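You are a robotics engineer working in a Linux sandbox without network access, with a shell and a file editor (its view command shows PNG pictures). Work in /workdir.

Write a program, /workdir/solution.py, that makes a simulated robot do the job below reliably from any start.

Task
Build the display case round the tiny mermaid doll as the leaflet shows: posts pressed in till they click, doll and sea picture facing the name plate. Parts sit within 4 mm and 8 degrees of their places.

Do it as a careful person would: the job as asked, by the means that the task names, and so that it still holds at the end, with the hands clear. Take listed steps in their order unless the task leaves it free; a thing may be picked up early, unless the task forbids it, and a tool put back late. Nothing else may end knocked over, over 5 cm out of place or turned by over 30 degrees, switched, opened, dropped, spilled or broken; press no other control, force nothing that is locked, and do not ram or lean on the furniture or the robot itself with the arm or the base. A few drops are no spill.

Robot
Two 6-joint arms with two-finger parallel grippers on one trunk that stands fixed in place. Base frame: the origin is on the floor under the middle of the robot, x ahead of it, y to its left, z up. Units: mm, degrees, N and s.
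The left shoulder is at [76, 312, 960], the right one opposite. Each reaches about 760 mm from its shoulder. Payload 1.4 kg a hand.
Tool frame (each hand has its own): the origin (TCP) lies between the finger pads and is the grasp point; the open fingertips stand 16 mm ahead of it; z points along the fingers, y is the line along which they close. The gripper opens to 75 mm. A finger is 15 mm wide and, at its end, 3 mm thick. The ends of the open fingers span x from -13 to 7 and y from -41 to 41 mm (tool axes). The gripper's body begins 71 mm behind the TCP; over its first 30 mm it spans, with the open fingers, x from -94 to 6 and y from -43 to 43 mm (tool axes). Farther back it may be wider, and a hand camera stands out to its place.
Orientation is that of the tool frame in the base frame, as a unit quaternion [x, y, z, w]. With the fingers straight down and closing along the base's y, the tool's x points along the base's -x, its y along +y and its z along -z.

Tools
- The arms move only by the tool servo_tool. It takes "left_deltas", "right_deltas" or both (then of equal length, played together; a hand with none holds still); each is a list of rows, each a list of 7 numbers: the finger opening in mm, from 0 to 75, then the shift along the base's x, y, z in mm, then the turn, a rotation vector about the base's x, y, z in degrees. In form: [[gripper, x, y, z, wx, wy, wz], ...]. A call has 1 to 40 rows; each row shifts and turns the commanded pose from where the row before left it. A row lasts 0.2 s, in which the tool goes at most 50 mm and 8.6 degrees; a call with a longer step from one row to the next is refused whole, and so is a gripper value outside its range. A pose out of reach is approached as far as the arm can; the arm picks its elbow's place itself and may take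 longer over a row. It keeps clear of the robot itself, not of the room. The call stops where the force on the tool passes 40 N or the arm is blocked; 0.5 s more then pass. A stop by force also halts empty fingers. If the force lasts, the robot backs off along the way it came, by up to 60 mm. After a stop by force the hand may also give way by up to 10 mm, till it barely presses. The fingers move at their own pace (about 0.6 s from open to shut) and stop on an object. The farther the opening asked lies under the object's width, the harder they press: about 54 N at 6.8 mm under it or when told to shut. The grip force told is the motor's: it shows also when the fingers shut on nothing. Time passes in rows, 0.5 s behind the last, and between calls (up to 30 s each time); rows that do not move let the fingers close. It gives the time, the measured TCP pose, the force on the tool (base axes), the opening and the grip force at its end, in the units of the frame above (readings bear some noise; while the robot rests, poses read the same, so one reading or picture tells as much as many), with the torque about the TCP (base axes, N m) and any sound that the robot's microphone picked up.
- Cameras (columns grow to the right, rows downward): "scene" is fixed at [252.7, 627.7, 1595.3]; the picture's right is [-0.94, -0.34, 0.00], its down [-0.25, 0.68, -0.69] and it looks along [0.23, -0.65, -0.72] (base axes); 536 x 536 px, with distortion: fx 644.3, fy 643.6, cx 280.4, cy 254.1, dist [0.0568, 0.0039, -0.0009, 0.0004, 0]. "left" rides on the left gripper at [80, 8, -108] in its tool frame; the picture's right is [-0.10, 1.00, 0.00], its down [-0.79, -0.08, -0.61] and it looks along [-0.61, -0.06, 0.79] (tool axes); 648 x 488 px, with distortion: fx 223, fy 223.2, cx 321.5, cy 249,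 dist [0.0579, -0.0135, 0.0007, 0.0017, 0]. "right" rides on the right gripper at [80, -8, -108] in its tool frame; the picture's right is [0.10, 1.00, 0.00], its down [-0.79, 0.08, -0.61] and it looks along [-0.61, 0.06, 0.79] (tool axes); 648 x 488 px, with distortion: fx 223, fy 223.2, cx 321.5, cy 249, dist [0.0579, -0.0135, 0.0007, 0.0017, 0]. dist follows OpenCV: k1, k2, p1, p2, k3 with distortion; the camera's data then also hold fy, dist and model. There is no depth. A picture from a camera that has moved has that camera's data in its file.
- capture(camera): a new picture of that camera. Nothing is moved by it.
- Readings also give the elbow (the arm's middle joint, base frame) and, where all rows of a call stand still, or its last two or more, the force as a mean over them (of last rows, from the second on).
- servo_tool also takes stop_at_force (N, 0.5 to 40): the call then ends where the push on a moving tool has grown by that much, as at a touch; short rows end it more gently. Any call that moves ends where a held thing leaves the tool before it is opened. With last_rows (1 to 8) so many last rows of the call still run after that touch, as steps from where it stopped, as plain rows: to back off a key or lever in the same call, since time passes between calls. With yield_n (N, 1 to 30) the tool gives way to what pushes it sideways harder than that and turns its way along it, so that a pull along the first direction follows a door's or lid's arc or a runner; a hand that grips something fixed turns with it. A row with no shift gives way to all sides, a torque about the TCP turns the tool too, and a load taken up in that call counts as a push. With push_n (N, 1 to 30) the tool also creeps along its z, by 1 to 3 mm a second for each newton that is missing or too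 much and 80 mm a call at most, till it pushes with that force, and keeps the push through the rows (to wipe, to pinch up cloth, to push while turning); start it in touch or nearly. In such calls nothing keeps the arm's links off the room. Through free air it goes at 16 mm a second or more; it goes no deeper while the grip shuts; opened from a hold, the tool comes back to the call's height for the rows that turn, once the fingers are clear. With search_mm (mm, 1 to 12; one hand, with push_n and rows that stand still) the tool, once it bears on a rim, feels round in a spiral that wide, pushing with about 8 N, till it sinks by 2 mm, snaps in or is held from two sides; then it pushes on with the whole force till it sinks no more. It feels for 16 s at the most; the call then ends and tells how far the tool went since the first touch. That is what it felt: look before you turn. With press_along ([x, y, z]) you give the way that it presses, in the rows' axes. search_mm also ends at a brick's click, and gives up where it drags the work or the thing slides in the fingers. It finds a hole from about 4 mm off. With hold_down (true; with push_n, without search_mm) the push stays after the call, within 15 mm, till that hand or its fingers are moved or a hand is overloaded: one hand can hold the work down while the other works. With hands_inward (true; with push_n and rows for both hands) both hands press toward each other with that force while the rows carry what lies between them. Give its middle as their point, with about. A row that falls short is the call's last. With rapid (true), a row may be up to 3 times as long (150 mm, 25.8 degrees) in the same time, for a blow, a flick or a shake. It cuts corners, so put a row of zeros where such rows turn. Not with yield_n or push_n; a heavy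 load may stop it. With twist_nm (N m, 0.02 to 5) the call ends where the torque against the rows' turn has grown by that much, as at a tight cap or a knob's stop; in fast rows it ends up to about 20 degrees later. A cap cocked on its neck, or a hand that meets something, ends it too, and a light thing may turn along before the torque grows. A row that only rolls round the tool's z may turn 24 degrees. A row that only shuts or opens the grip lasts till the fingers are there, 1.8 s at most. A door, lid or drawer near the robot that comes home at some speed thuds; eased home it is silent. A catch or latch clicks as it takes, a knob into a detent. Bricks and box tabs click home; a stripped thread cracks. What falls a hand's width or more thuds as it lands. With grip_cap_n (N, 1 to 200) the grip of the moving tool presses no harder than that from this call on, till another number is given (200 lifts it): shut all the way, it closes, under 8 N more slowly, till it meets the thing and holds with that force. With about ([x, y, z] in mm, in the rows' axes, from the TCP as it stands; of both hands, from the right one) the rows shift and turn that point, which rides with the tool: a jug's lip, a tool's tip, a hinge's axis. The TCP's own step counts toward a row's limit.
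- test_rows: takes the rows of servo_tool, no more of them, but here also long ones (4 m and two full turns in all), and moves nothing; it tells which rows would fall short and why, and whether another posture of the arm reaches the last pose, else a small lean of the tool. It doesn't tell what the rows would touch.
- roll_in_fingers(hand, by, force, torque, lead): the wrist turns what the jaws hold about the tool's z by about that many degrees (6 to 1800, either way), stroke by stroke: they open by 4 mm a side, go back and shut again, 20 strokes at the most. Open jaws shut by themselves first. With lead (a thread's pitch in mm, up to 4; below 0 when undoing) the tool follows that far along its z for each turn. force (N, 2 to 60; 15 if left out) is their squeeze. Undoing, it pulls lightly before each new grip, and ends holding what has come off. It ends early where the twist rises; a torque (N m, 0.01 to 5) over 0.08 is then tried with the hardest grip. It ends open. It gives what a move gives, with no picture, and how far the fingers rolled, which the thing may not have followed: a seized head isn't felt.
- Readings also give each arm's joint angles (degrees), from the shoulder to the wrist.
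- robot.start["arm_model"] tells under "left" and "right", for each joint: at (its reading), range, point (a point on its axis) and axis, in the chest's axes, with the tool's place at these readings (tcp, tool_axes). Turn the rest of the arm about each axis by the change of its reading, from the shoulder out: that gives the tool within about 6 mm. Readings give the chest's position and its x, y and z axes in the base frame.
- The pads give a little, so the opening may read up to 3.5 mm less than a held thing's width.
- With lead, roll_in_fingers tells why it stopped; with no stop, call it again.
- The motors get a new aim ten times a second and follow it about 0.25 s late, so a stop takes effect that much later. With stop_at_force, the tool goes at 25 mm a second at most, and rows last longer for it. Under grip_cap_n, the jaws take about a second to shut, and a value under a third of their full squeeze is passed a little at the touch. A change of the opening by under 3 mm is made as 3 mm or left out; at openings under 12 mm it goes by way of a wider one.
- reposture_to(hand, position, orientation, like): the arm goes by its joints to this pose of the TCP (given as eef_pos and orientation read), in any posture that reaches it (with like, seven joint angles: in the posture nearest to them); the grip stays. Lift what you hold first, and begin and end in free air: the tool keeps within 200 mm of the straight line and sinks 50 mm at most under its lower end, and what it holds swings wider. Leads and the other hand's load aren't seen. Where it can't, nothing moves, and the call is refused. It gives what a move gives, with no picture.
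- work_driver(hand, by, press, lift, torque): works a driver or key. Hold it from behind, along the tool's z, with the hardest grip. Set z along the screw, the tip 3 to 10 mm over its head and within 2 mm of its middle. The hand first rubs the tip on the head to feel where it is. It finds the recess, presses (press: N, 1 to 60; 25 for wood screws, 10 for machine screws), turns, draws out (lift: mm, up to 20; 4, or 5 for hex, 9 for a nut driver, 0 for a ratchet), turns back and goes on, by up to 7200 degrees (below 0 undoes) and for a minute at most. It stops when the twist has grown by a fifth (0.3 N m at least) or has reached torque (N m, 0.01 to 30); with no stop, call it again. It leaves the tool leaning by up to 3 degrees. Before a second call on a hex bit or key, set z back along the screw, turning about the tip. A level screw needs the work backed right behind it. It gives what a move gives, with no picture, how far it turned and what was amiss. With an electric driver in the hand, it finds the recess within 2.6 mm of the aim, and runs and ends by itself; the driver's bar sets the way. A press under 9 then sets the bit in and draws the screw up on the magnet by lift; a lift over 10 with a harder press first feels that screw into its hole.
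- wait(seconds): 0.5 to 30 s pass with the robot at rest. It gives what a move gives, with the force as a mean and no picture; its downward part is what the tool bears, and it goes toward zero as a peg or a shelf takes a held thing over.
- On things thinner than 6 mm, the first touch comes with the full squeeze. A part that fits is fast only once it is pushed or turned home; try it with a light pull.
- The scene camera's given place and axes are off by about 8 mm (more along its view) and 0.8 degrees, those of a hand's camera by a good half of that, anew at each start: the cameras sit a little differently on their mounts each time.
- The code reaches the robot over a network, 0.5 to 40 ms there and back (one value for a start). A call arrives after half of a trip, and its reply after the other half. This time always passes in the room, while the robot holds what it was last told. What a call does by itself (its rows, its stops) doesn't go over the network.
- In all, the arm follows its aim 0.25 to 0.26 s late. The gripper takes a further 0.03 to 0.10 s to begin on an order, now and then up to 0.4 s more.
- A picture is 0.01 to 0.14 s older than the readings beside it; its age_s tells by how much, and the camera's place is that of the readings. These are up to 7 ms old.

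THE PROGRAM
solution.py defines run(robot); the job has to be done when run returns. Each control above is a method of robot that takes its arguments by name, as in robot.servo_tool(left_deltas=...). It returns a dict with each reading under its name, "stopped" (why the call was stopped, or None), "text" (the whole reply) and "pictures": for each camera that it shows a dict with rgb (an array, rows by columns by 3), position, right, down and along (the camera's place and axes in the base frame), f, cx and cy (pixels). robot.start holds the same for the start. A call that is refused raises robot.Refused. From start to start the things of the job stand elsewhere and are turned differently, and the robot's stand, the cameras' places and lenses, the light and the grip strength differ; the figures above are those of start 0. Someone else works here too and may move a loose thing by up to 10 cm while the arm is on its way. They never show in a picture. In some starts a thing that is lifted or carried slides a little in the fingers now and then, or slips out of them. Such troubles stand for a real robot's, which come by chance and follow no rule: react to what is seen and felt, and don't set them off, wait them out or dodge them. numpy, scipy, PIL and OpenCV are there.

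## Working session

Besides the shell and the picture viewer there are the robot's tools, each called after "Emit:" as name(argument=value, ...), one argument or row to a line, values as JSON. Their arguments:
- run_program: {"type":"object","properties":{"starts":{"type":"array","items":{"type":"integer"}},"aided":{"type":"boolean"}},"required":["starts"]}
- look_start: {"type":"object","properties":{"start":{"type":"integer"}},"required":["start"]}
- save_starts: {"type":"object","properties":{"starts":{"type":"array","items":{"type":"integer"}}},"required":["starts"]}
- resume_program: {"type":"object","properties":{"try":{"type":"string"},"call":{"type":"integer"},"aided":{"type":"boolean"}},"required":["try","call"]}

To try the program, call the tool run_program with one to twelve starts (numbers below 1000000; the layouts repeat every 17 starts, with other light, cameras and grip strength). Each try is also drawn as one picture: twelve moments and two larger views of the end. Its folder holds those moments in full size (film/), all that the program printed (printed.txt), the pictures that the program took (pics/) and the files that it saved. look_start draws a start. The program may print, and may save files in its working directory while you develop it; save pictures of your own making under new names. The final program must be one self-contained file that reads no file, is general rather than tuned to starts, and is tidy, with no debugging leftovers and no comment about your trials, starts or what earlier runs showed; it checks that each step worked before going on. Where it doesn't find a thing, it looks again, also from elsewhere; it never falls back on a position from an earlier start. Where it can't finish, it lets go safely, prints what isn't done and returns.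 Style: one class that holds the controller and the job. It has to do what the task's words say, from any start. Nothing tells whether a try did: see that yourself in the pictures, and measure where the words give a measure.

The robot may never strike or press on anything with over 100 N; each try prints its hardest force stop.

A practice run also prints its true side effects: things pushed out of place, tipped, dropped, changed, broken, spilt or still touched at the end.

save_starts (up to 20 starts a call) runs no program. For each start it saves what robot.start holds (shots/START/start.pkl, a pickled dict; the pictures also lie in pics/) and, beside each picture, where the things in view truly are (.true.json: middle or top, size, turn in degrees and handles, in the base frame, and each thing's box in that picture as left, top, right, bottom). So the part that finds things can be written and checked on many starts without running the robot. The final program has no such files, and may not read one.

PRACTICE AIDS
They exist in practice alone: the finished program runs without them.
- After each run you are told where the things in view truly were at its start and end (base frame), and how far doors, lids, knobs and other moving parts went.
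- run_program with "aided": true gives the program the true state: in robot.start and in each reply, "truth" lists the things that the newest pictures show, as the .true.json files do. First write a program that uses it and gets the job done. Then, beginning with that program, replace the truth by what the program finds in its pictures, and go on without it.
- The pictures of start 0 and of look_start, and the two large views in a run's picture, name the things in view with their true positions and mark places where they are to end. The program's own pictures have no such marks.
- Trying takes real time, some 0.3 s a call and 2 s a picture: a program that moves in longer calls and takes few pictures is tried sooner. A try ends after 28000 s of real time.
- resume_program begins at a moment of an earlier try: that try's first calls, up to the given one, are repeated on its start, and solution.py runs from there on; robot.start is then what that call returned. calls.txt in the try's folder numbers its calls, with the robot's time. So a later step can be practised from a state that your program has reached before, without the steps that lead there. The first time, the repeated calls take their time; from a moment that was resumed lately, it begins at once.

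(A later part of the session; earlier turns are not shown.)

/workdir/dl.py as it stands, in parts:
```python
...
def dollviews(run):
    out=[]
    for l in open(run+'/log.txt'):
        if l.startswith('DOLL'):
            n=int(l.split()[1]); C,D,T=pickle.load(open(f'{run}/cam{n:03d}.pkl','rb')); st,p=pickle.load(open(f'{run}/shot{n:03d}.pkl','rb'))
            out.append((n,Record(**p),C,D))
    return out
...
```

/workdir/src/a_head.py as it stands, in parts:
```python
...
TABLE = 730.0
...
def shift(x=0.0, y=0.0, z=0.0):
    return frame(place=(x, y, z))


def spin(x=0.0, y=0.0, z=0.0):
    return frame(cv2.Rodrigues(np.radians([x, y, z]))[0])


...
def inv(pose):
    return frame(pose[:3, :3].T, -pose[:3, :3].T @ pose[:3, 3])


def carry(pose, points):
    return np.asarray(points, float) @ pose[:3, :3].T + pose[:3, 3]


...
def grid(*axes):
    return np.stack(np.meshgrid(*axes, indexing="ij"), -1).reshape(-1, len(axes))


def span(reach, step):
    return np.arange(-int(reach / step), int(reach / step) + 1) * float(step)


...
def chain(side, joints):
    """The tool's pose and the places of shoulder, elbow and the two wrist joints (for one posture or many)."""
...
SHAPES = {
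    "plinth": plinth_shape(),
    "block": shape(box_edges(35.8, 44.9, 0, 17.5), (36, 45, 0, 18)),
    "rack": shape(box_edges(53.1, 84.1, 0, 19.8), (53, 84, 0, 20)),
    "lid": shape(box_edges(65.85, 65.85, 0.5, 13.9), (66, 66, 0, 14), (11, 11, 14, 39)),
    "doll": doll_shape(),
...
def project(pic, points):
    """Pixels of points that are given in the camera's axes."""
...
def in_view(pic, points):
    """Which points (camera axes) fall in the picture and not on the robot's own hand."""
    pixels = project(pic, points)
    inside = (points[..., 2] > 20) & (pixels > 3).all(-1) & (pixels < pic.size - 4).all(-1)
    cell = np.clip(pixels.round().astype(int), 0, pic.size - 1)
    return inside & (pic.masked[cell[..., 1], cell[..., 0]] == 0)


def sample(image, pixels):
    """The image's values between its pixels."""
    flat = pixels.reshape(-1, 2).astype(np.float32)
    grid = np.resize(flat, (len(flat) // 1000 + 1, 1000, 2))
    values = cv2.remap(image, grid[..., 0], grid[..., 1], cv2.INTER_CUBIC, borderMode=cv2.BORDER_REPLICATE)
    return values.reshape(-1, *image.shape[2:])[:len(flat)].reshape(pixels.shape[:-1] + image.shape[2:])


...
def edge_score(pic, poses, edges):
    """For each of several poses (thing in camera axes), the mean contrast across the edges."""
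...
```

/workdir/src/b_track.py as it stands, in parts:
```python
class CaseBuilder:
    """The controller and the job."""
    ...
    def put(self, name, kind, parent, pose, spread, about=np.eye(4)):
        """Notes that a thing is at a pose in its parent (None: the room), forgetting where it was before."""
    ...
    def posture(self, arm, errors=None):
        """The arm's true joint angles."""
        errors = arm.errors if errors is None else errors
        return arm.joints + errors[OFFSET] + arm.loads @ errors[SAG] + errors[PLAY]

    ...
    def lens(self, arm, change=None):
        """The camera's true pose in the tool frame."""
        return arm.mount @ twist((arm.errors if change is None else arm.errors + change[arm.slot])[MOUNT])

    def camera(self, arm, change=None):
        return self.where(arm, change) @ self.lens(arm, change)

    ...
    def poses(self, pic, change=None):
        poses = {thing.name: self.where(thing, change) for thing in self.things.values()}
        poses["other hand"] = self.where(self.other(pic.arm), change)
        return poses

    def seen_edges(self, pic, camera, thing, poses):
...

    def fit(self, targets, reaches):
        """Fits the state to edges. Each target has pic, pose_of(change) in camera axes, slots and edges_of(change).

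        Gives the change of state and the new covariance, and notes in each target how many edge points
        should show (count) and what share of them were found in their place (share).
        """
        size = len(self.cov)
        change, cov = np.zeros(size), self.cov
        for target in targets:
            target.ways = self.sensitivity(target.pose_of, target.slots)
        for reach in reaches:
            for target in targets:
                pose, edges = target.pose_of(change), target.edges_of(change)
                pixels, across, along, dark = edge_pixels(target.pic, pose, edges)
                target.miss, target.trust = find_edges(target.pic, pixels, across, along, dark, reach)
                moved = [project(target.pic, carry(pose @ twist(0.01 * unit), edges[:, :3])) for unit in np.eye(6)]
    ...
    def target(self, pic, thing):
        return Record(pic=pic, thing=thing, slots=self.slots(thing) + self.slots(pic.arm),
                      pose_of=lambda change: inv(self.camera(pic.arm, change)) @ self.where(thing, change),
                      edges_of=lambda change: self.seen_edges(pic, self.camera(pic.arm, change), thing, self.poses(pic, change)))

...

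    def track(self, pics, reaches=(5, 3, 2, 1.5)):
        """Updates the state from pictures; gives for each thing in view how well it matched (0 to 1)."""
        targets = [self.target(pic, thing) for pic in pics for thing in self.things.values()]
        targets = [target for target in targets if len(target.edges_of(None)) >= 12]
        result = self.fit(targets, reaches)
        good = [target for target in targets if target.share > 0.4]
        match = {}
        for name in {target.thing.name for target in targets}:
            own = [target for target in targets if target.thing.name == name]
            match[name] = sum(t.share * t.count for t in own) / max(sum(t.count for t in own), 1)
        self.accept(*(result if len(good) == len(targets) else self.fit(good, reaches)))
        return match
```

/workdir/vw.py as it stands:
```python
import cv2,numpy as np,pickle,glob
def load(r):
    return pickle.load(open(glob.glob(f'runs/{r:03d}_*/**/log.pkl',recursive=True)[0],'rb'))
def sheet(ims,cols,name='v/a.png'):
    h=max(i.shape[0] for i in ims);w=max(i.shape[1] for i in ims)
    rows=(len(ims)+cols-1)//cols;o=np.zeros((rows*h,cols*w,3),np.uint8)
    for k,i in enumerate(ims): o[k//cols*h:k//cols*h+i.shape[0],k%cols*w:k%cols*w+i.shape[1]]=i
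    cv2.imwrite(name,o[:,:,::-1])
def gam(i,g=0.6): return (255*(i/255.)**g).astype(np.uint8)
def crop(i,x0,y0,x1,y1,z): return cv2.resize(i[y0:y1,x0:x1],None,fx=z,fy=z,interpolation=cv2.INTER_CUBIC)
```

Emit:
run_program(
  starts=[104,105,106,107,109,110,111,113,114,115,117,118],
  aided=true,
)

```text
start 104: the program ran to its end; ended at 19 s after 14 calls; force stops 0; side effects: none; picture: runs/017_start104/film.png
truly, at the start (base frame, mm): case plinth middle [399.0, 264.0, 741.0], turned -54.0 degrees; sea backdrop middle [417.0, 474.0, 791.0], turned -58.0 degrees; clear pane middle [379.0, 450.0, 791.0], turned -58.0 degrees; clear pane middle [341.0, 426.0, 791.0], turned -58.0 degrees; clear pane middle [303.0, 402.0, 791.0], turned -58.0 degrees; tiny mermaid doll middle [418.0, 121.0, 778.0], turned -97.0 degrees; case lid middle [612.0, 303.0, 749.0], turned -54.0 degrees; grooved post middle [495.0, 209.0, 800.0], turned -79.0 degrees; grooved post middle [550.0, 219.0, 800.0], turned -79.0 degrees; grooved post middle [503.0, 166.0, 800.0], turned -79.0 degrees; grooved post middle [558.0, 176.0, 800.0], turned -79.0 degrees; slotted block middle [360.0, 438.0, 740.0], turned -58.0 degrees; closed laptop middle [211.0, 616.0, 738.0], turned 36.0 degrees; photo printer middle [165.0, 704.0, 783.0], turned 36.0 degrees; post block middle [526.0, 193.0, 739.0], turned -79.0 degrees
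truly, at the end (base frame, mm): case plinth middle [399.0, 264.0, 741.0], turned -54.0 degrees; sea backdrop middle [417.0, 474.0, 791.0], turned -58.0 degrees; clear pane middle [379.0, 450.0, 791.0], turned -58.0 degrees; clear pane middle [341.0, 426.0, 791.0], turned -58.0 degrees; clear pane middle [303.0, 402.0, 791.0], turned -58.0 degrees; tiny mermaid doll middle [418.0, 121.0, 778.0], turned -97.0 degrees; case lid middle [612.0, 303.0, 749.0], turned -54.0 degrees; grooved post middle [495.0, 209.0, 800.0], turned -79.0 degrees; grooved post middle [550.0, 219.0, 800.0], turned -79.0 degrees; grooved post middle [503.0, 166.0, 800.0], turned -79.0 degrees; grooved post middle [558.0, 176.0, 800.0], turned -79.0 degrees; slotted block middle [360.0, 438.0, 740.0], turned -58.0 degrees; closed laptop middle [211.0, 616.0, 738.0], turned 36.0 degrees; post block middle [526.0, 193.0, 739.0], turned -79.0 degrees; photo printer middle [165.0, 704.0, 783.0], turned 36.0 degrees

start 105: the program ran to its end; ended at 18 s after 14 calls; force stops 0; side effects: none; picture: runs/017_start105/film.png
truly, at the start (base frame, mm): case plinth middle [434.0, -60.0, 741.0], turned -99.0 degrees; sea backdrop middle [598.0, 68.0, 791.0], turned -103.0 degrees; clear pane middle [554.0, 78.0, 791.0], turned -103.0 degrees; clear pane middle [511.0, 88.0, 791.0], turned -103.0 degrees; clear pane middle [467.0, 98.0, 791.0], turned -103.0 degrees; tiny mermaid doll middle [354.0, -174.0, 778.0], turned 112.0 degrees; case lid middle [612.0, -183.0, 749.0], turned -99.0 degrees; grooved post middle [438.0, -174.0, 800.0], turned -99.0 degrees; grooved post middle [493.0, -183.0, 800.0], turned -99.0 degrees; grooved post middle [431.0, -217.0,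 800.0], turned -99.0 degrees; grooved post middle [486.0, -226.0, 800.0], turned -99.0 degrees; post block middle [462.0, -200.0, 739.0], turned -99.0 degrees; photo printer middle [579.0, 416.0, 783.0], turned -9.0 degrees; closed laptop middle [550.0, 322.0, 738.0], turned -9.0 degrees; mermaid doll middle [511.0, 761.0, 866.0], turned -9.0 degrees; slotted block middle [533.0, 83.0, 740.0], turned -103.0 degrees
truly, at the end (base frame, mm): case plinth middle [434.0, -60.0, 741.0], turned -99.0 degrees; sea backdrop middle [598.0, 68.0, 791.0], turned -103.0 degrees; clear pane middle [554.0, 78.0, 791.0], turned -103.0 degrees; clear pane middle [511.0, 88.0, 791.0], turned -103.0 degrees; clear pane middle [467.0, 98.0, 791.0], turned -103.0 degrees; tiny mermaid doll middle [354.0, -174.0, 778.0], turned 112.0 degrees; case lid middle [612.0, -183.0, 749.0], turned -99.0 degrees; grooved post middle [438.0, -174.0, 800.0], turned -99.0 degrees; grooved post middle [493.0, -183.0, 800.0], turned -99.0 degrees; grooved post middle [431.0, -217.0, 800.0], turned -99.0 degrees; grooved post middle [486.0, -226.0, 800.0], turned -99.0 degrees; post block middle [462.0, -200.0, 739.0], turned -99.0 degrees; photo printer middle [579.0, 416.0, 783.0], turned -9.0 degrees; closed laptop middle [550.0, 322.0, 738.0], turned -9.0 degrees; slotted block middle [533.0, 83.0, 740.0], turned -103.0 degrees

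start 106: the program ran to its end; ended at 19 s after 14 calls; force stops 0; side effects: none; picture: runs/017_start106/film.png
truly, at the start (base frame, mm): case plinth middle [434.0, 82.0, 741.0], turned -99.0 degrees; sea backdrop middle [624.0, 211.0, 791.0], turned -103.0 degrees; clear pane middle [580.0, 221.0, 791.0], turned -103.0 degrees; clear pane middle [536.0, 231.0, 791.0], turned -103.0 degrees; clear pane middle [493.0, 241.0, 791.0], turned -103.0 degrees; tiny mermaid doll middle [363.0, -43.0, 778.0], turned -69.0 degrees; case lid middle [608.0, -35.0, 749.0], turned -104.0 degrees; grooved post middle [445.0, -21.0, 800.0], turned -131.0 degrees; grooved post middle [487.0, -57.0, 800.0], turned -131.0 degrees; grooved post middle [416.0, -54.0, 800.0], turned -131.0 degrees; grooved post middle [459.0, -91.0, 800.0], turned -131.0 degrees; closed laptop middle [550.0, 464.0, 738.0], turned -9.0 degrees; photo printer middle [579.0, 558.0, 783.0], turned -9.0 degrees
truly, at the end (base frame, mm): case plinth middle [434.0, 82.0, 741.0], turned -99.0 degrees; sea backdrop middle [624.0, 211.0, 791.0], turned -103.0 degrees; clear pane middle [580.0, 221.0, 791.0], turned -103.0 degrees; clear pane middle [536.0, 231.0, 791.0], turned -103.0 degrees; clear pane middle [493.0, 241.0, 791.0], turned -103.0 degrees; tiny mermaid doll middle [363.0, -43.0, 778.0], turned -69.0 degrees; case lid middle [608.0, -35.0, 749.0], turned -104.0 degrees; grooved post middle [445.0, -21.0, 800.0], turned -131.0 degrees; grooved post middle [487.0, -57.0, 800.0], turned -131.0 degrees; grooved post middle [416.0, -54.0, 800.0], turned -131.0 degrees; grooved post middle [459.0, -91.0, 800.0], turned -131.0 degrees; post block middle [452.0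, -56.0, 739.0], turned -131.0 degrees; closed laptop middle [550.0, 464.0, 738.0], turned -9.0 degrees; photo printer middle [579.0, 558.0, 783.0], turned -9.0 degrees; slotted block middle [558.0, 226.0, 740.0], turned -103.0 degrees

start 107: the program ran to its end; ended at 19 s after 14 calls; force stops 0; side effects: none; picture: runs/017_start107/film.png
truly, at the start (base frame, mm): case plinth middle [434.0, 11.0, 741.0], turned -99.0 degrees; sea backdrop middle [539.0, 147.0, 791.0], turned -99.0 degrees; clear pane middle [494.0, 154.0, 791.0], turned -99.0 degrees; clear pane middle [450.0, 161.0, 791.0], turned -99.0 degrees; clear pane middle [406.0, 168.0, 791.0], turned -99.0 degrees; tiny mermaid doll middle [609.0, 84.0, 778.0], turned -170.0 degrees; case lid middle [612.0, -113.0, 749.0], turned -99.0 degrees; grooved post middle [440.0, -90.0, 800.0], turned -94.0 degrees; grooved post middle [496.0, -94.0, 800.0], turned -94.0 degrees; grooved post middle [437.0, -134.0, 800.0], turned -94.0 degrees; grooved post middle [493.0, -138.0, 800.0], turned -94.0 degrees; photo printer middle [579.0, 487.0, 783.0], turned -9.0 degrees; closed laptop middle [550.0, 393.0, 738.0], turned -9.0 degrees
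truly, at the end (base frame, mm): case plinth middle [434.0, 11.0, 741.0], turned -99.0 degrees; sea backdrop middle [539.0, 147.0, 791.0], turned -99.0 degrees; clear pane middle [494.0, 154.0, 791.0], turned -99.0 degrees; clear pane middle [450.0, 161.0, 791.0], turned -99.0 degrees; clear pane middle [406.0, 168.0, 791.0], turned -99.0 degrees; tiny mermaid doll middle [609.0, 84.0, 778.0], turned -170.0 degrees; case lid middle [612.0, -113.0, 749.0], turned -99.0 degrees; grooved post middle [440.0, -90.0, 800.0], turned -94.0 degrees; grooved post middle [496.0, -94.0, 800.0], turned -94.0 degrees; grooved post middle [437.0, -134.0, 800.0], turned -94.0 degrees; grooved post middle [493.0, -138.0, 800.0], turned -94.0 degrees; post block middle [466.0, -114.0, 739.0], turned -94.0 degrees; photo printer middle [579.0, 487.0, 783.0], turned -9.0 degrees; closed laptop middle [550.0, 393.0, 738.0], turned -9.0 degrees; slotted block middle [472.0, 158.0, 740.0], turned -99.0 degrees

start 109: the program ran to its end; ended at 20 s after 14 calls; force stops 0; side effects: none; picture: runs/017_start109/film.png
truly, at the start (base frame, mm): case plinth middle [398.0, 117.0, 741.0], turned -99.0 degrees; sea backdrop middle [560.0, 272.0, 791.0], turned -90.0 degrees; clear pane middle [515.0, 272.0, 791.0], turned -90.0 degrees; clear pane middle [470.0, 272.0, 791.0], turned -90.0 degrees; clear pane middle [425.0, 272.0, 791.0], turned -90.0 degrees; tiny mermaid doll middle [312.0, -9.0, 778.0], turned -148.0 degrees; case lid middle [576.0, -7.0, 749.0], turned -99.0 degrees; grooved post middle [403.0, 3.0, 800.0], turned -99.0 degrees; grooved post middle [458.0, -6.0, 800.0], turned -99.0 degrees; grooved post middle [396.0, -41.0, 800.0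], turned -99.0 degrees; grooved post middle [451.0, -49.0, 800.0], turned -99.0 degrees; photo printer middle [544.0, 593.0, 783.0], turned -9.0 degrees; closed laptop middle [514.0, 499.0, 738.0], turned -9.0 degrees; slotted block middle [493.0, 272.0, 740.0], turned -90.0 degrees; pencil case middle [690.0, -758.0, 892.0], turned -124.0 degrees
truly, at the end (base frame, mm): case plinth middle [398.0, 117.0, 741.0], turned -99.0 degrees; sea backdrop middle [560.0, 272.0, 791.0], turned -90.0 degrees; clear pane middle [515.0, 272.0, 791.0], turned -90.0 degrees; clear pane middle [470.0, 272.0, 791.0], turned -90.0 degrees; clear pane middle [425.0, 272.0, 791.0], turned -90.0 degrees; tiny mermaid doll middle [312.0, -9.0, 778.0], turned -148.0 degrees; case lid middle [576.0, -7.0, 749.0], turned -99.0 degrees; grooved post middle [403.0, 3.0, 800.0], turned -99.0 degrees; grooved post middle [458.0, -6.0, 800.0], turned -99.0 degrees; grooved post middle [396.0, -41.0, 800.0], turned -99.0 degrees; grooved post middle [451.0, -49.0, 800.0], turned -99.0 degrees; post block middle [427.0, -23.0, 739.0], turned -99.0 degrees; slotted block middle [493.0, 272.0, 740.0], turned -90.0 degrees; closed laptop middle [514.0, 499.0, 738.0], turned -9.0 degrees; photo printer middle [544.0, 593.0, 783.0], turned -9.0 degrees

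start 110: the program ran to its end; ended at 18 s after 14 calls; force stops 0; side effects: none; picture: runs/017_start110/film.png
truly, at the start (base frame, mm): case plinth middle [434.0, 81.0, 741.0], turned -99.0 degrees; sea backdrop middle [605.0, 234.0, 791.0], turned -93.0 degrees; clear pane middle [560.0, 236.0, 791.0], turned -93.0 degrees; clear pane middle [515.0, 239.0, 791.0], turned -93.0 degrees; clear pane middle [470.0, 241.0, 791.0], turned -93.0 degrees; tiny mermaid doll middle [367.0, -36.0, 778.0], turned -57.0 degrees; case lid middle [612.0, -42.0, 749.0], turned -99.0 degrees; grooved post middle [438.0, -33.0, 800.0], turned -99.0 degrees; grooved post middle [493.0, -41.0, 800.0], turned -99.0 degrees; grooved post middle [431.0, -76.0, 800.0], turned -99.0 degrees; grooved post middle [486.0, -85.0, 800.0], turned -99.0 degrees; post block middle [462.0, -59.0, 739.0], turned -99.0 degrees; photo printer middle [579.0, 557.0, 783.0], turned -9.0 degrees; closed laptop middle [550.0, 464.0, 738.0], turned -9.0 degrees; slotted block middle [537.0, 238.0, 740.0], turned -93.0 degrees
truly, at the end (base frame, mm): case plinth middle [434.0, 81.0, 741.0], turned -99.0 degrees; sea backdrop middle [605.0, 234.0, 791.0], turned -93.0 degrees; clear pane middle [560.0, 236.0, 791.0], turned -93.0 degrees; clear pane middle [515.0, 239.0, 791.0], turned -93.0 degrees; clear pane middle [470.0, 241.0, 791.0], turned -93.0 degrees; tiny mermaid doll middle [367.0, -36.0, 778.0], turned -57.0 degrees; case lid middle [612.0, -42.0, 749.0], turned -99.0 degrees; grooved post middle [438.0, -33.0, 800.0], turned -99.0 degrees; grooved post middle [493.0, -41.0, 800.0], turned -99.0 degrees; grooved post middle [431.0, -76.0, 800.0],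 turned -99.0 degrees; grooved post middle [486.0, -85.0, 800.0], turned -99.0 degrees; post block middle [462.0, -59.0, 739.0], turned -99.0 degrees; closed laptop middle [550.0, 464.0, 738.0], turned -9.0 degrees; slotted block middle [537.0, 238.0, 740.0], turned -93.0 degrees; photo printer middle [579.0, 557.0, 783.0], turned -9.0 degrees

start 111: the program ran to its end; ended at 21 s after 15 calls; force stops 0; side effects: none; picture: runs/017_start111/film.png
truly, at the start (base frame, mm): case plinth middle [399.0, 264.0, 741.0], turned -54.0 degrees; sea backdrop middle [371.0, 457.0, 791.0], turned -45.0 degrees; clear pane middle [339.0, 425.0, 791.0], turned -45.0 degrees; clear pane middle [308.0, 393.0, 791.0], turned -45.0 degrees; clear pane middle [276.0, 362.0, 791.0], turned -45.0 degrees; tiny mermaid doll middle [463.0, 90.0, 778.0], turned 54.0 degrees; case lid middle [612.0, 303.0, 749.0], turned -54.0 degrees; grooved post middle [489.0, 194.0, 800.0], turned -72.0 degrees; grooved post middle [542.0, 211.0, 800.0], turned -72.0 degrees; grooved post middle [502.0, 152.0, 800.0], turned -72.0 degrees; grooved post middle [555.0, 169.0, 800.0], turned -72.0 degrees; photo printer middle [165.0, 704.0, 783.0], turned 36.0 degrees; closed laptop middle [211.0, 616.0, 738.0], turned 36.0 degrees; slotted block middle [324.0, 409.0, 740.0], turned -45.0 degrees; post block middle [522.0, 181.0, 739.0], turned -72.0 degrees
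truly, at the end (base frame, mm): case plinth middle [399.0, 264.0, 741.0], turned -54.0 degrees; sea backdrop middle [371.0, 457.0, 791.0], turned -45.0 degrees; clear pane middle [339.0, 425.0, 791.0], turned -45.0 degrees; clear pane middle [308.0, 393.0, 791.0], turned -45.0 degrees; clear pane middle [276.0, 362.0, 791.0], turned -45.0 degrees; tiny mermaid doll middle [463.0, 90.0, 778.0], turned 54.0 degrees; case lid middle [612.0, 303.0, 749.0], turned -54.0 degrees; grooved post middle [489.0, 194.0, 800.0], turned -72.0 degrees; grooved post middle [542.0, 211.0, 800.0], turned -72.0 degrees; grooved post middle [502.0, 152.0, 800.0], turned -72.0 degrees; grooved post middle [555.0, 169.0, 800.0], turned -72.0 degrees; slotted block middle [324.0, 409.0, 740.0], turned -45.0 degrees; closed laptop middle [211.0, 616.0, 738.0], turned 36.0 degrees; post block middle [522.0, 181.0, 739.0], turned -72.0 degrees; photo printer middle [165.0, 704.0, 783.0], turned 36.0 degrees

start 113: the program ran to its end; ended at 20 s after 14 calls; force stops 0; side effects: none; picture: runs/017_start113/film.png
truly, at the start (base frame, mm): case plinth middle [398.0, 117.0, 741.0], turned -99.0 degrees; sea backdrop middle [583.0, 244.0, 791.0], turned -94.0 degrees; clear pane middle [538.0, 246.0, 791.0], turned -94.0 degrees; clear pane middle [494.0, 249.0, 791.0], turned -94.0 degrees; clear pane middle [449.0, 252.0, 791.0], turned -94.0 degrees; tiny mermaid doll middle [324.0, 0.0, 778.0], turned -65.0 degrees; case lid middle [576.0, -6.0, 749.0], turned -99.0 degrees; grooved post middle [409.0, -1.0, 800.0], turned -106.0 degrees; grooved post middle [463.0, -16.0, 800.0], turned -106.0 degrees; grooved post middle [397.0, -43.0, 800.0], turned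 -106.0 degrees; grooved post middle [451.0, -58.0, 800.0], turned -106.0 degrees; slotted block middle [516.0, 248.0, 740.0], turned -94.0 degrees; closed laptop middle [514.0, 499.0, 738.0], turned -9.0 degrees; post block middle [430.0, -29.0, 739.0], turned -106.0 degrees; photo printer middle [544.0, 593.0, 783.0], turned -9.0 degrees; pencil case middle [690.0, -758.0, 892.0], turned -124.0 degrees
truly, at the end (base frame, mm): case plinth middle [398.0, 117.0, 741.0], turned -99.0 degrees; sea backdrop middle [583.0, 244.0, 791.0], turned -94.0 degrees; clear pane middle [538.0, 246.0, 791.0], turned -94.0 degrees; clear pane middle [494.0, 249.0, 791.0], turned -94.0 degrees; clear pane middle [449.0, 252.0, 791.0], turned -94.0 degrees; tiny mermaid doll middle [324.0, 0.0, 778.0], turned -65.0 degrees; case lid middle [576.0, -6.0, 749.0], turned -99.0 degrees; grooved post middle [409.0, -1.0, 800.0], turned -106.0 degrees; grooved post middle [463.0, -16.0, 800.0], turned -106.0 degrees; grooved post middle [397.0, -43.0, 800.0], turned -106.0 degrees; grooved post middle [451.0, -58.0, 800.0], turned -106.0 degrees; post block middle [430.0, -29.0, 739.0], turned -106.0 degrees; closed laptop middle [514.0, 499.0, 738.0], turned -9.0 degrees; slotted block middle [516.0, 248.0, 740.0], turned -94.0 degrees; photo printer middle [544.0, 593.0, 783.0], turned -9.0 degrees

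start 114: the program ran to its end; ended at 18 s after 14 calls; force stops 0; side effects: none; picture: runs/017_start114/film.png
truly, at the start (base frame, mm): case plinth middle [434.0, 11.0, 741.0], turned -99.0 degrees; sea backdrop middle [590.0, 154.0, 791.0], turned -106.0 degrees; clear pane middle [547.0, 166.0, 791.0], turned -106.0 degrees; clear pane middle [504.0, 178.0, 791.0], turned -106.0 degrees; clear pane middle [460.0, 190.0, 791.0], turned -106.0 degrees; tiny mermaid doll middle [364.0, -114.0, 778.0], turned -69.0 degrees; case lid middle [609.0, -106.0, 749.0], turned -101.0 degrees; grooved post middle [438.0, -103.0, 800.0], turned -99.0 degrees; grooved post middle [493.0, -112.0, 800.0], turned -99.0 degrees; grooved post middle [431.0, -147.0, 800.0], turned -99.0 degrees; grooved post middle [487.0, -155.0, 800.0], turned -99.0 degrees; photo printer middle [579.0, 487.0, 783.0], turned -9.0 degrees; post block middle [462.0, -129.0, 739.0], turned -99.0 degrees; closed laptop middle [550.0, 393.0, 738.0], turned -9.0 degrees
truly, at the end (base frame, mm): case plinth middle [434.0, 11.0, 741.0], turned -99.0 degrees; sea backdrop middle [590.0, 154.0, 791.0], turned -106.0 degrees; clear pane middle [547.0, 166.0, 791.0], turned -106.0 degrees; clear pane middle [504.0, 178.0, 791.0], turned -106.0 degrees; clear pane middle [460.0, 190.0, 791.0], turned -106.0 degrees; tiny mermaid doll middle [364.0, -114.0, 778.0], turned -69.0 degrees; case lid middle [609.0, -106.0, 749.0], turned -101.0 degrees; grooved post middle [438.0, -103.0, 800.0], turned -99.0 degrees; grooved post middle [493.0, -112.0, 800.0], turned -99.0 degrees; grooved post middle [431.0, -147.0, 800.0], turned -99.0 degrees; grooved post middle [487.0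, -155.0, 800.0], turned -99.0 degrees; post block middle [462.0, -129.0, 739.0], turned -99.0 degrees; photo printer middle [579.0, 487.0, 783.0], turned -9.0 degrees; closed laptop middle [550.0, 393.0, 738.0], turned -9.0 degrees; slotted block middle [525.0, 172.0, 740.0], turned -106.0 degrees

start 115: the program ran to its end; ended at 18 s after 14 calls; force stops 0; side effects: none; picture: runs/017_start115/film.png
truly, at the start (base frame, mm): case plinth middle [434.0, -60.0, 741.0], turned -99.0 degrees; sea backdrop middle [543.0, 97.0, 791.0], turned -97.0 degrees; clear pane middle [498.0, 102.0, 791.0], turned -97.0 degrees; clear pane middle [454.0, 108.0, 791.0], turned -97.0 degrees; clear pane middle [409.0, 114.0, 791.0], turned -97.0 degrees; tiny mermaid doll middle [355.0, -170.0, 778.0], turned -45.0 degrees; case lid middle [612.0, -183.0, 749.0], turned -99.0 degrees; grooved post middle [433.0, -171.0, 800.0], turned -102.0 degrees; grooved post middle [488.0, -183.0, 800.0], turned -102.0 degrees; grooved post middle [424.0, -214.0, 800.0], turned -102.0 degrees; grooved post middle [479.0, -226.0, 800.0], turned -102.0 degrees; post block middle [456.0, -199.0, 739.0], turned -102.0 degrees; photo printer middle [579.0, 416.0, 783.0], turned -9.0 degrees; closed laptop middle [550.0, 322.0, 738.0], turned -9.0 degrees; mermaid doll middle [511.0, 761.0, 866.0], turned -9.0 degrees; slotted block middle [476.0, 105.0, 740.0], turned -97.0 degrees
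truly, at the end (base frame, mm): case plinth middle [434.0, -60.0, 741.0], turned -99.0 degrees; sea backdrop middle [543.0, 97.0, 791.0], turned -97.0 degrees; clear pane middle [498.0, 102.0, 791.0], turned -97.0 degrees; clear pane middle [454.0, 108.0, 791.0], turned -97.0 degrees; clear pane middle [409.0, 114.0, 791.0], turned -97.0 degrees; tiny mermaid doll middle [355.0, -170.0, 778.0], turned -45.0 degrees; case lid middle [612.0, -183.0, 749.0], turned -99.0 degrees; grooved post middle [433.0, -171.0, 800.0], turned -102.0 degrees; grooved post middle [488.0, -183.0, 800.0], turned -102.0 degrees; grooved post middle [424.0, -214.0, 800.0], turned -102.0 degrees; grooved post middle [479.0, -226.0, 800.0], turned -102.0 degrees; post block middle [456.0, -199.0, 739.0], turned -102.0 degrees; photo printer middle [579.0, 416.0, 783.0], turned -9.0 degrees; closed laptop middle [550.0, 322.0, 738.0], turned -9.0 degrees; slotted block middle [476.0, 105.0, 740.0], turned -97.0 degrees

start 117: the program ran to its end; ended at 20 s after 14 calls; force stops 0; side effects: none; picture: runs/017_start117/film.png
truly, at the start (base frame, mm): case plinth middle [436.0, 80.0, 741.0], turned -101.0 degrees; sea backdrop middle [565.0, 238.0, 791.0], turned -94.0 degrees; clear pane middle [521.0, 242.0, 791.0], turned -94.0 degrees; clear pane middle [476.0, 245.0, 791.0], turned -94.0 degrees; clear pane middle [431.0, 248.0, 791.0], turned -94.0 degrees; tiny mermaid doll middle [346.0, -78.0, 778.0], turned 128.0 degrees; case lid middle [612.0, -42.0, 749.0], turned -99.0 degrees; grooved post middle [436.0, -32.0, 800.0], turned -97.0 degrees; grooved post middle [492.0, -40.0, 800.0], turned -97.0 degrees; grooved post middle [430.0, -76.0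, 800.0], turned -97.0 degrees; grooved post middle [486.0, -83.0, 800.0], turned -97.0 degrees; closed laptop middle [550.0, 464.0, 738.0], turned -9.0 degrees; photo printer middle [579.0, 558.0, 783.0], turned -9.0 degrees
truly, at the end (base frame, mm): case plinth middle [436.0, 80.0, 741.0], turned -101.0 degrees; sea backdrop middle [565.0, 238.0, 791.0], turned -94.0 degrees; clear pane middle [521.0, 242.0, 791.0], turned -94.0 degrees; clear pane middle [476.0, 245.0, 791.0], turned -94.0 degrees; clear pane middle [431.0, 248.0, 791.0], turned -94.0 degrees; tiny mermaid doll middle [346.0, -78.0, 778.0], turned 128.0 degrees; case lid middle [612.0, -42.0, 749.0], turned -99.0 degrees; grooved post middle [436.0, -32.0, 800.0], turned -97.0 degrees; grooved post middle [492.0, -40.0, 800.0], turned -97.0 degrees; grooved post middle [430.0, -76.0, 800.0], turned -97.0 degrees; grooved post middle [486.0, -83.0, 800.0], turned -97.0 degrees; post block middle [461.0, -58.0, 739.0], turned -97.0 degrees; slotted block middle [498.0, 243.0, 740.0], turned -94.0 degrees; closed laptop middle [550.0, 464.0, 738.0], turned -9.0 degrees; photo printer middle [579.0, 558.0, 783.0], turned -9.0 degrees

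start 118: the program ran to its end; ended at 20 s after 14 calls; force stops 0; side effects: none; picture: runs/017_start118/film.png
truly, at the start (base frame, mm): case plinth middle [399.0, 264.0, 741.0], turned -54.0 degrees; sea backdrop middle [403.0, 484.0, 791.0], turned -44.0 degrees; clear pane middle [372.0, 451.0, 791.0], turned -44.0 degrees; clear pane middle [341.0, 419.0, 791.0], turned -44.0 degrees; clear pane middle [310.0, 386.0, 791.0], turned -44.0 degrees; tiny mermaid doll middle [432.0, 126.0, 778.0], turned -21.0 degrees; case lid middle [612.0, 303.0, 749.0], turned -54.0 degrees; grooved post middle [483.0, 187.0, 800.0], turned -54.0 degrees; grooved post middle [528.0, 220.0, 800.0], turned -54.0 degrees; grooved post middle [509.0, 151.0, 800.0], turned -54.0 degrees; grooved post middle [554.0, 184.0, 800.0], turned -54.0 degrees; closed laptop middle [211.0, 616.0, 738.0], turned 36.0 degrees; photo printer middle [165.0, 704.0, 783.0], turned 36.0 degrees; slotted block middle [357.0, 435.0, 740.0], turned -44.0 degrees; post block middle [518.0, 185.0, 739.0], turned -54.0 degrees
truly, at the end (base frame, mm): case plinth middle [399.0, 264.0, 741.0], turned -54.0 degrees; sea backdrop middle [403.0, 484.0, 791.0], turned -44.0 degrees; clear pane middle [372.0, 451.0, 791.0], turned -44.0 degrees; clear pane middle [341.0, 419.0, 791.0], turned -44.0 degrees; clear pane middle [310.0, 386.0, 791.0], turned -44.0 degrees; tiny mermaid doll middle [432.0, 126.0, 778.0], turned -21.0 degrees; case lid middle [612.0, 303.0, 749.0], turned -54.0 degrees; grooved post middle [483.0, 187.0, 800.0], turned -54.0 degrees; grooved post middle [528.0, 220.0, 800.0], turned -54.0 degrees; grooved post middle [509.0, 151.0, 800.0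], turned -54.0 degrees; grooved post middle [554.0, 184.0, 800.0], turned -54.0 degrees; slotted block middle [357.0, 435.0, 740.0], turned -44.0 degrees; post block middle [518.0, 185.0, 739.0], turned -54.0 degrees; closed laptop middle [211.0, 616.0, 738.0], turned 36.0 degrees
```

```bash
cd /workdir
python3 - <<'E'
from lib import *
from vw import *
ims=[]
for s,ns in ((104,(3,5,7,8)),(106,(4,5,7,8)),(113,(4,6,7,8))):
    for n in ns:
        st,p=pickle.load(open(f'runs/017_start{s}/shot{n:03d}.pkl','rb')); ims.append(np.ascontiguousarray(gam(p['rgb'],.8)[:330,90:560][::-1,::-1]))
sheet(ims,4)
E
grep -h "True\|False" runs/017*/log.txt | tr '\n' ' ' | cut -c1-1500
```

```text
True [ 1.97  0.04 -3.2   0.02 -0.04 -0.13] True [-1.37 -1.11 -6.46  0.01  0.02 -0.07] True [ 4.44  2.95 -3.34  0.23  0.09  0.09] True [ 1.83 -0.92  6.9  -0.12 -0.09 -0.34] True [ 4.99  0.13 -1.81 -0.16  0.09  0.09] True [-1.89 -5.58 -8.72 -0.31  0.23  0.13] True [ 3.45 -1.64 -2.58  0.07  0.02 -0.08] True [-5.84  5.58 -1.27 -0.39  0.07  0.11] True [ 0.42  1.96 -5.38  0.04  0.11  0.17] True [ 4.53 -0.44 -3.3  -0.01  0.12 -0.11] True [-3.21  2.97  0.94 -0.03  0.07  0.17] True [-0.4  -6.06 -2.72 -0.1   0.02  0.17] True [ 1.6  -0.54 -5.71  0.32  0.07  0.13] True [ 5.6   0.74 -0.51 -0.12  0.18  0.15] True [-4.13 -1.45 -0.74 -0.24  0.   -0.1 ] True [-3.46 -4.67 -5.13 -0.13 -0.08 -0.47] True [ 2.16 -2.8   8.5  -0.09  0.07  0.05] True [ 3.88  2.57 -2.38 -0.24 -0.09 -0.12] True [ 0.48 -1.86 -1.91 -0.14 -0.09 -0.08] True [ 2.74  1.34  4.71 -0.13  0.11  0.3 ] True [-3.09  1.81 -5.97 -0.17 -0.08 -0.18] True [-3.13 -6.52  7.22 -0.    0.1  -0.36] True [ 2.44 -1.62 -6.84 -0.14 -0.11 -0.04] True [ 0.58  0.87 -0.26 -0.06  0.2   0.5 ] 
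```

View /workdir/v/a.png

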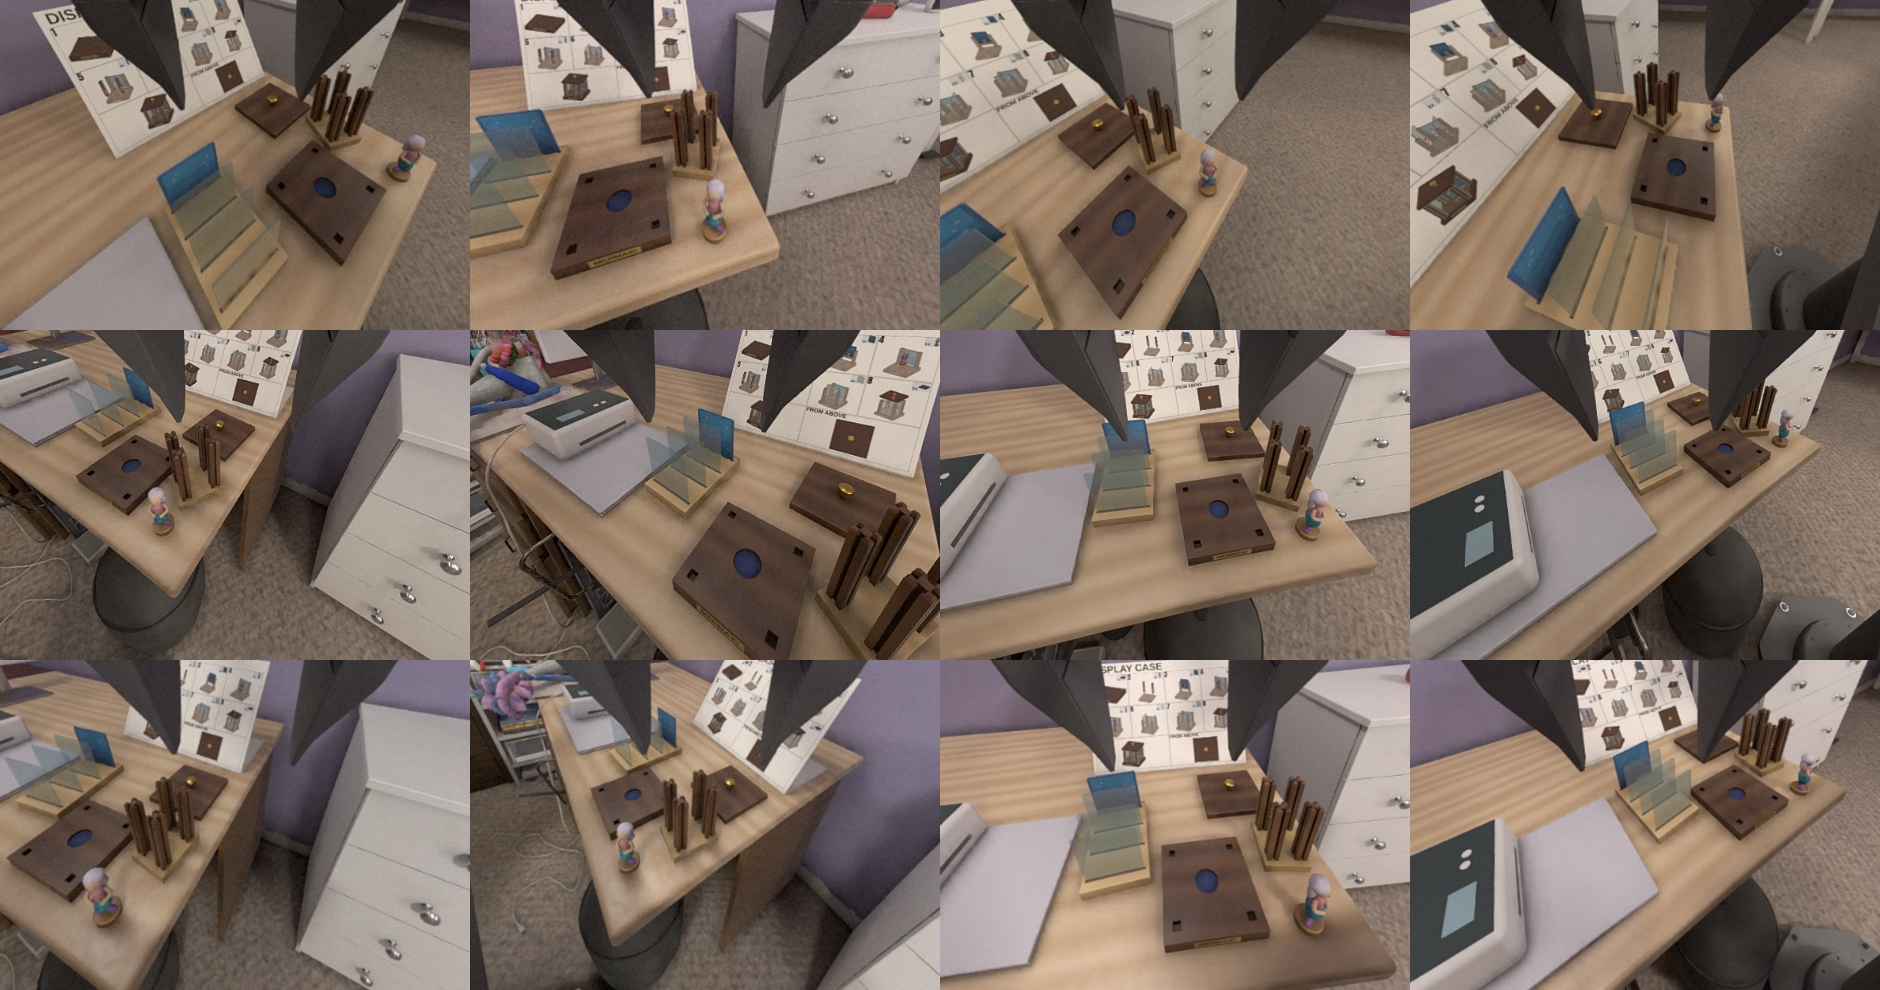

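```bash
cd /workdir; python3 - <<'E'
s=open('src/b_track.py').read()
s=s.replace("def fit(self, targets, reaches):","def fit(self, targets, reaches, start=None):").replace("change, cov = np.zeros(size), self.cov","change, cov = np.zeros(size) if start is None else start, self.cov")
s=s.replace("def track(self, pics, reaches=(5, 3, 2, 1.5)):","def track(self, pics, reaches=(5, 3, 2, 1.5), start=None):").replace("len(target.edges_of(None)) >= 12","len(target.edges_of(start)) >= 12").replace("self.fit(targets, reaches)","self.fit(targets, reaches, start)").replace("self.fit(good, reaches)","self.fit(good, reaches, start)")
open('src/b_track.py','w').write(s)
E
cat >> lib.py <<'E'
def shot(run,n):
    st,p=pickle.load(open(f'{run}/shot{n:03d}.pkl','rb')); b=CaseBuilder.__new__(CaseBuilder); b.__dict__.update(st)
    for t in b.things.values(): t.shape=SHAPES[t.kind]
    pic=Record(**p); pic.soft=cv2.GaussianBlur(16*np.sqrt(pic.rgb.astype(np.float32)+4),(0,0),.5)
    return b,pic
def alltruth(run):
    T={}
    for f in sorted(glob.glob(run+'/shot0*.pkl'))[:8]:
        for t in pickle.load(open(f,'rb'))[1]['truth'] or []: T.setdefault(t['name'],t)
    P=lambda n: shift(*T[n]['centre'][:2],TABLE)@spin(z=T[n]['yaw'])
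    return dict(plinth=P('case plinth'),lid=P('case lid'),doll=P('tiny mermaid doll'),block=P('post block'),rack=P('slotted block'))
def put_truth(b,T,pl=(.4,.4,0,0,0,.4)):
    for k,v in T.items(): b.put(k,k,None,v,pl)
    blk,rk=b.things['block'],b.things['rack']
    for i,(x,y) in enumerate(((-22,-28),(22,-28),(-22,28),(22,28))): b.put(f'post{i}','post',blk,shift(x,y,6.5),(.2,.2,.2,.5,.5,1))
    for i,y in enumerate((-67.5,-22.5,22.5)): b.put(f'pane{i}','pane',rk,shift(0,y,4.8),(.5,.2,.1,.7,.1,.2))
    b.put('backdrop','backdrop',rk,shift(0,67.5,4.8),(.5,.2,.1,.7,.1,.2))
E
cat > t8.py <<'E'
from lib import *
out=[]
for run in sorted(glob.glob('runs/017*')):
    T=alltruth(run); line=run[-3:]
    for n in (4,5,7,8):
        b,pic=shot(run,n); put_truth(b,T); arm=pic.arm; P=b.poses(pic); C=b.camera(arm)
        E=[]
        for t in b.things.values():
            if t.kind in('plinth','lid','post','backdrop'):
                e=b.seen_edges(pic,C,t,P)[::2]; E.append(np.c_[carry(P[t.name],e[:,:3]),e[:,3:6]@P[t.name][:3,:3].T])
        E=np.vstack(E); turns=grid(span(7,.45),span(7,.45),span(6,1.2))
        cams=np.linalg.inv(chain(arm.side,b.posture(arm)+np.c_[0*turns,turns])[0]@b.lens(arm))
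        best=turns[edge_score(pic,cams,E).argmax()]; st=np.zeros(len(b.cov)); st[arm.slot[3:6]]=best
        m=b.track([pic],(6,4,3,2,1.5),st); line+=f" | {best.round(0)} "+' '.join(f"{k[:2]}{m.get(k,0)*10:.0f}" for k in ('plinth','lid','post0','backdrop','pane0','rack','block','doll'))
        if m.get('plinth',0)>.7: out.append((run,n,b.camera(arm),b.poses(pic),b.poses(pic)))
    print(line,flush=True)
pickle.dump(out,open('cal017.pkl','wb'))
E
time python3 t8.py
```

```text
104 | [-1.  0. -1.] pl10 li0 po9 ba0 pa0 ra0 bl7 do8 | [-0.  0. -1.] pl10 li10 po8 ba8 pa6 ra9 bl8 do8 | [ 1.  2. -2.] pl10 li8 po7 ba7 pa5 ra7 bl8 do8 | [ 1.  1. -1.] pl10 li10 po8 ba8 pa9 ra8 bl10 do9
105 | [0. 0. 2.] pl10 li10 po7 ba10 pa6 ra10 bl9 do8 | [ 1. -0.  1.] pl9 li10 po8 ba9 pa8 ra8 bl10 do0 | [ 0.  0. -1.] pl10 li10 po8 ba10 pa9 ra8 bl9 do9 | [ 0. -0.  0.] pl9 li0 po0 ba7 pa8 ra9 bl0 do8
106 | [ 1. -1. -5.] pl10 li10 po6 ba0 pa8 ra10 bl8 do8 | [ 2.  0. -6.] pl10 li10 po10 ba10 pa5 ra9 bl8 do0 | [-1.  0. -2.] pl10 li9 po7 ba10 pa8 ra8 bl9 do9 | [-1. -0. -2.] pl10 li8 po7 ba9 pa6 ra9 bl10 do8
107 | [3. 1. 0.] pl10 li8 po9 ba6 pa9 ra9 bl8 do0 | [ 4.  2. -2.] pl10 li8 po10 ba8 pa8 ra8 bl9 do9 | [-1. -2.  4.] pl8 li9 po3 ba9 pa5 ra8 bl7 do5 | [-2. -3.  2.] pl7 li0 po4 ba9 pa6 ra9 bl0 do6
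109 | [0. 0. 0.] pl10 li10 po9 ba7 pa7 ra10 bl9 do9 | [0. 1. 0.] pl10 li10 po8 ba10 pa6 ra10 bl8 do0 | [1. 2. 1.] pl10 li8 po9 ba9 pa7 ra10 bl9 do8 | [2. 1. 4.] pl10 li9 po7 ba9 pa6 ra8 bl9 do8
110 | [-1. -0. -2.] pl9 li9 po7 ba9 pa5 ra10 bl7 do8 | [-1.  0. -1.] pl10 li10 po8 ba10 pa6 ra9 bl9 do7 | [ 1.  0. -2.] pl10 li8 po9 ba8 pa7 ra10 bl10 do8 | [ 1. -0.  0.] pl10 li9 po8 ba9 pa8 ra8 bl10 do8
111 | [-2. -2.  1.] pl10 li0 po9 ba0 pa7 ra10 bl8 do8 | [-2. -1.  1.] pl10 li10 po7 ba8 pa6 ra9 bl8 do9 | [1. 2. 0.] pl10 li8 po8 ba7 pa7 ra6 bl9 do8 | [2. 1. 0.] pl10 li10 po8 ba6 pa8 ra7 bl10 do8
113 | [-2.  1.  0.] pl10 li9 po9 ba9 pa7 ra10 bl9 do9 | [-1.  1.  1.] pl9 li10 po9 ba10 pa5 ra8 bl9 do0 | [-3.  1.  0.] pl10 li10 po8 ba10 pa7 ra8 bl9 do8 | [-2.  1. -1.] pl10 li10 po7 ba10 pa8 ra9 bl10 do8
114 | [-0.  0. -4.] pl10 li9 po9 ba7 pa9 ra9 bl9 do8 | [-0.  1. -4.] pl10 li10 po8 ba9 pa6 ra9 bl10 do0 | [-0.  1.  1.] pl9 li9 po9 ba9 pa6 ra9 bl8 do8 | [0. 0. 2.] pl9 li0 po5 ba10 pa6 ra7 bl0 do8
115 | [-2.  0. -5.] pl10 li9 po8 ba8 pa8 ra10 bl10 do8 | [-2.  1. -5.] pl9 li8 po0 ba8 pa9 ra10 bl10 do0 | [0. 0. 0.] pl10 li10 po9 ba9 pa8 ra9 bl10 do8 | [1. 0. 2.] pl9 li0 po0 ba10 pa6 ra8 bl0 do8
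117 | [-1. -1. -2.] pl10 li9 po9 ba8 pa7 ra10 bl8 do7 | [ 0. -1. -2.] pl10 li10 po8 ba9 pa6 ra10 bl9 do0 | [0. 0. 5.] pl10 li8 po10 ba10 pa9 ra10 bl10 do9 | [-0.  0.  5.] pl9 li0 po9 ba10 pa8 ra9 bl10 do9
118 | [-4. -2. -6.] pl10 li0 po7 ba0 pa3 ra0 bl7 do8 | [-4. -2. -5.] pl10 li10 po7 ba9 pa5 ra9 bl7 do8 | [2. 1. 1.] pl10 li8 po8 ba8 pa8 ra10 bl9 do8 | [ 2. -0.  2.] pl10 li9 po6 ba6 pa9 ra8 bl10 do8
real	1m21.867s
user	1m22.778s
sys	0m15.973s
```

```bash
cd /workdir; cat > t9.py <<'E'
from lib import *
D=pickle.load(open('cal017.pkl','rb'))
PR={'plinth':('plinth',grid((-35,35),(-35,0,35),(22,))),'plside':('plinth',grid((-50,50),(-68,),(11,))),'plate':('plinth',grid((-20,0,20),(-68.5,),(11,))),'recess':('plinth',grid((-6,6),(-6,6),(16,))),
'lid':('lid',grid((-45,45),(-45,0,45),(14,))),'knob':('lid',grid((-3,3),(-3,3),(33,))),'post':('post0',grid((0,),(0,),(40,60,80,100))),'backtop':('backdrop',grid((-30,0,30),(-1.5,),(90,100))),'backmid':('backdrop',grid((-30,0,30),(-1.5,),(50,))),'backlow':('backdrop',grid((-30,0,30),(-1.5,),(22,))),
'rack':('rack',grid((-50,50),(-45,0,45),(20,))),'pane':('pane0',grid((-30,0,30),(0,),(30,60))),'block':('block',grid((-33,33),(0,),(18,))),'table':('plinth',grid((-40,0,40),(-85,95),(0,))),
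'teal':('doll',grid((0,),(-1,),(32,38))),'pink':('doll',grid((0,),(0,),(60,))),'hair':('doll',grid((0,),(3,),(92,))),'foot':('doll',grid((0,),(0,),(5,)))}
S={k:[] for k in PR}; tab=[]
def feat(c):
    l=np.log(c+6.); return np.stack([l.mean(-1),l[...,0]-l[...,2],l[...,1]-(l[...,0]+l[...,2])/2],-1)
for run,n,C,P,_ in D:
    b,pic=shot(run,n); f={}
    for k,(t,pts) in PR.items():
        q=carry(inv(C)@P[t],pts); ok=in_view(pic,q)
        if ok.any(): f[k]=np.median(feat(sample(pic.rgb.astype(np.float32),project(pic,q[ok]))),0)
    F=feat(pic.rgb.astype(np.float32))[pic.masked==0]; w=F[(F[:,1]>.35)&(F[:,0]>np.median(F[:,0]))]; est=np.median(w,0)
    tab.append(np.r_[f['table'],est,len(w)/len(F),np.median(F,0)])
    for k in f: S[k].append(f[k]-est)
print(np.percentile(tab,[0,10,50,90,100],axis=0))
for k,v in S.items(): v=np.array(v); print(f'{k:8s}',len(v),*[np.percentile(v[:,j],[5,50,95]) for j in range(3)])
E
python3 t9.py
```

```text
[[ 4.51  0.34 -0.02  4.63  0.38 -0.01  0.07  4.31  0.1  -0.05]
 [ 4.64  0.38 -0.    4.74  0.41  0.    0.09  4.45  0.13 -0.03]
 [ 4.81  0.45  0.01  4.87  0.46  0.01  0.17  4.67  0.24 -0.02]
 [ 4.97  0.56  0.03  4.99  0.55  0.02  0.23  4.79  0.33 -0.  ]
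 [ 5.11  0.69  0.07  5.04  0.66  0.05  0.3   4.86  0.56  0.02]]
plinth   48 [-1.   -0.86 -0.68] [-0.08  0.06  0.17] [-0.1  -0.08 -0.06]
plside   47 [-1.31 -1.12 -0.78] [0.09 0.25 0.38] [-0.05 -0.02  0.  ]
plate    45 [-1.17 -1.02 -0.6 ] [0.14 0.5  0.67] [-0.01  0.14  0.23]
recess   48 [-1.21 -0.97 -0.88] [-1.03 -0.98 -0.86] [-0.19 -0.17 -0.16]
lid      46 [-1.16 -0.94 -0.84] [0.05 0.1  0.23] [-0.1  -0.08 -0.05]
knob     38 [-0.7  -0.36 -0.1 ] [0.35 0.56 0.77] [0.1  0.21 0.28]
post     47 [-1.85 -1.18 -0.87] [0.25 0.4  0.59] [-0.06 -0.02  0.03]
backtop  46 [-0.67 -0.49 -0.37] [-1.3  -1.24 -1.16] [0.09 0.11 0.13]
backmid  48 [-0.94 -0.63 -0.49] [-1.19 -0.66 -0.56] [-0.04 -0.02  0.04]
backlow  48 [-1.28 -0.68 -0.49] [-0.95 -0.49 -0.42] [-0.06 -0.02  0.01]
rack     48 [-0.3  -0.19 -0.12] [-0.02  0.01  0.16] [0.03 0.05 0.06]
pane     46 [-0.35 -0.24 -0.17] [-0.17 -0.1  -0.02] [0.02 0.05 0.07]
block    47 [-1.15 -0.72 -0.24] [0.13 0.27 0.52] [-0.01  0.03  0.08]
table    48 [-0.16 -0.02  0.07] [-0.04 -0.01  0.02] [-0.01 -0.    0.01]
teal     38 [-1.15 -0.62 -0.11] [-1.29 -1.01 -0.08] [-0.05  0.17  0.34]
pink     38 [-0.65 -0.26  0.06] [-0.39 -0.03  0.06] [-0.27 -0.16 -0.08]
hair     37 [0.11 0.27 0.39] [-0.43 -0.41 -0.38] [-0.09 -0.08 -0.07]
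foot     39 [-0.98 -0.7  -0.39] [-0.84  0.07  0.33] [-0.51 -0.08  0.07]
```

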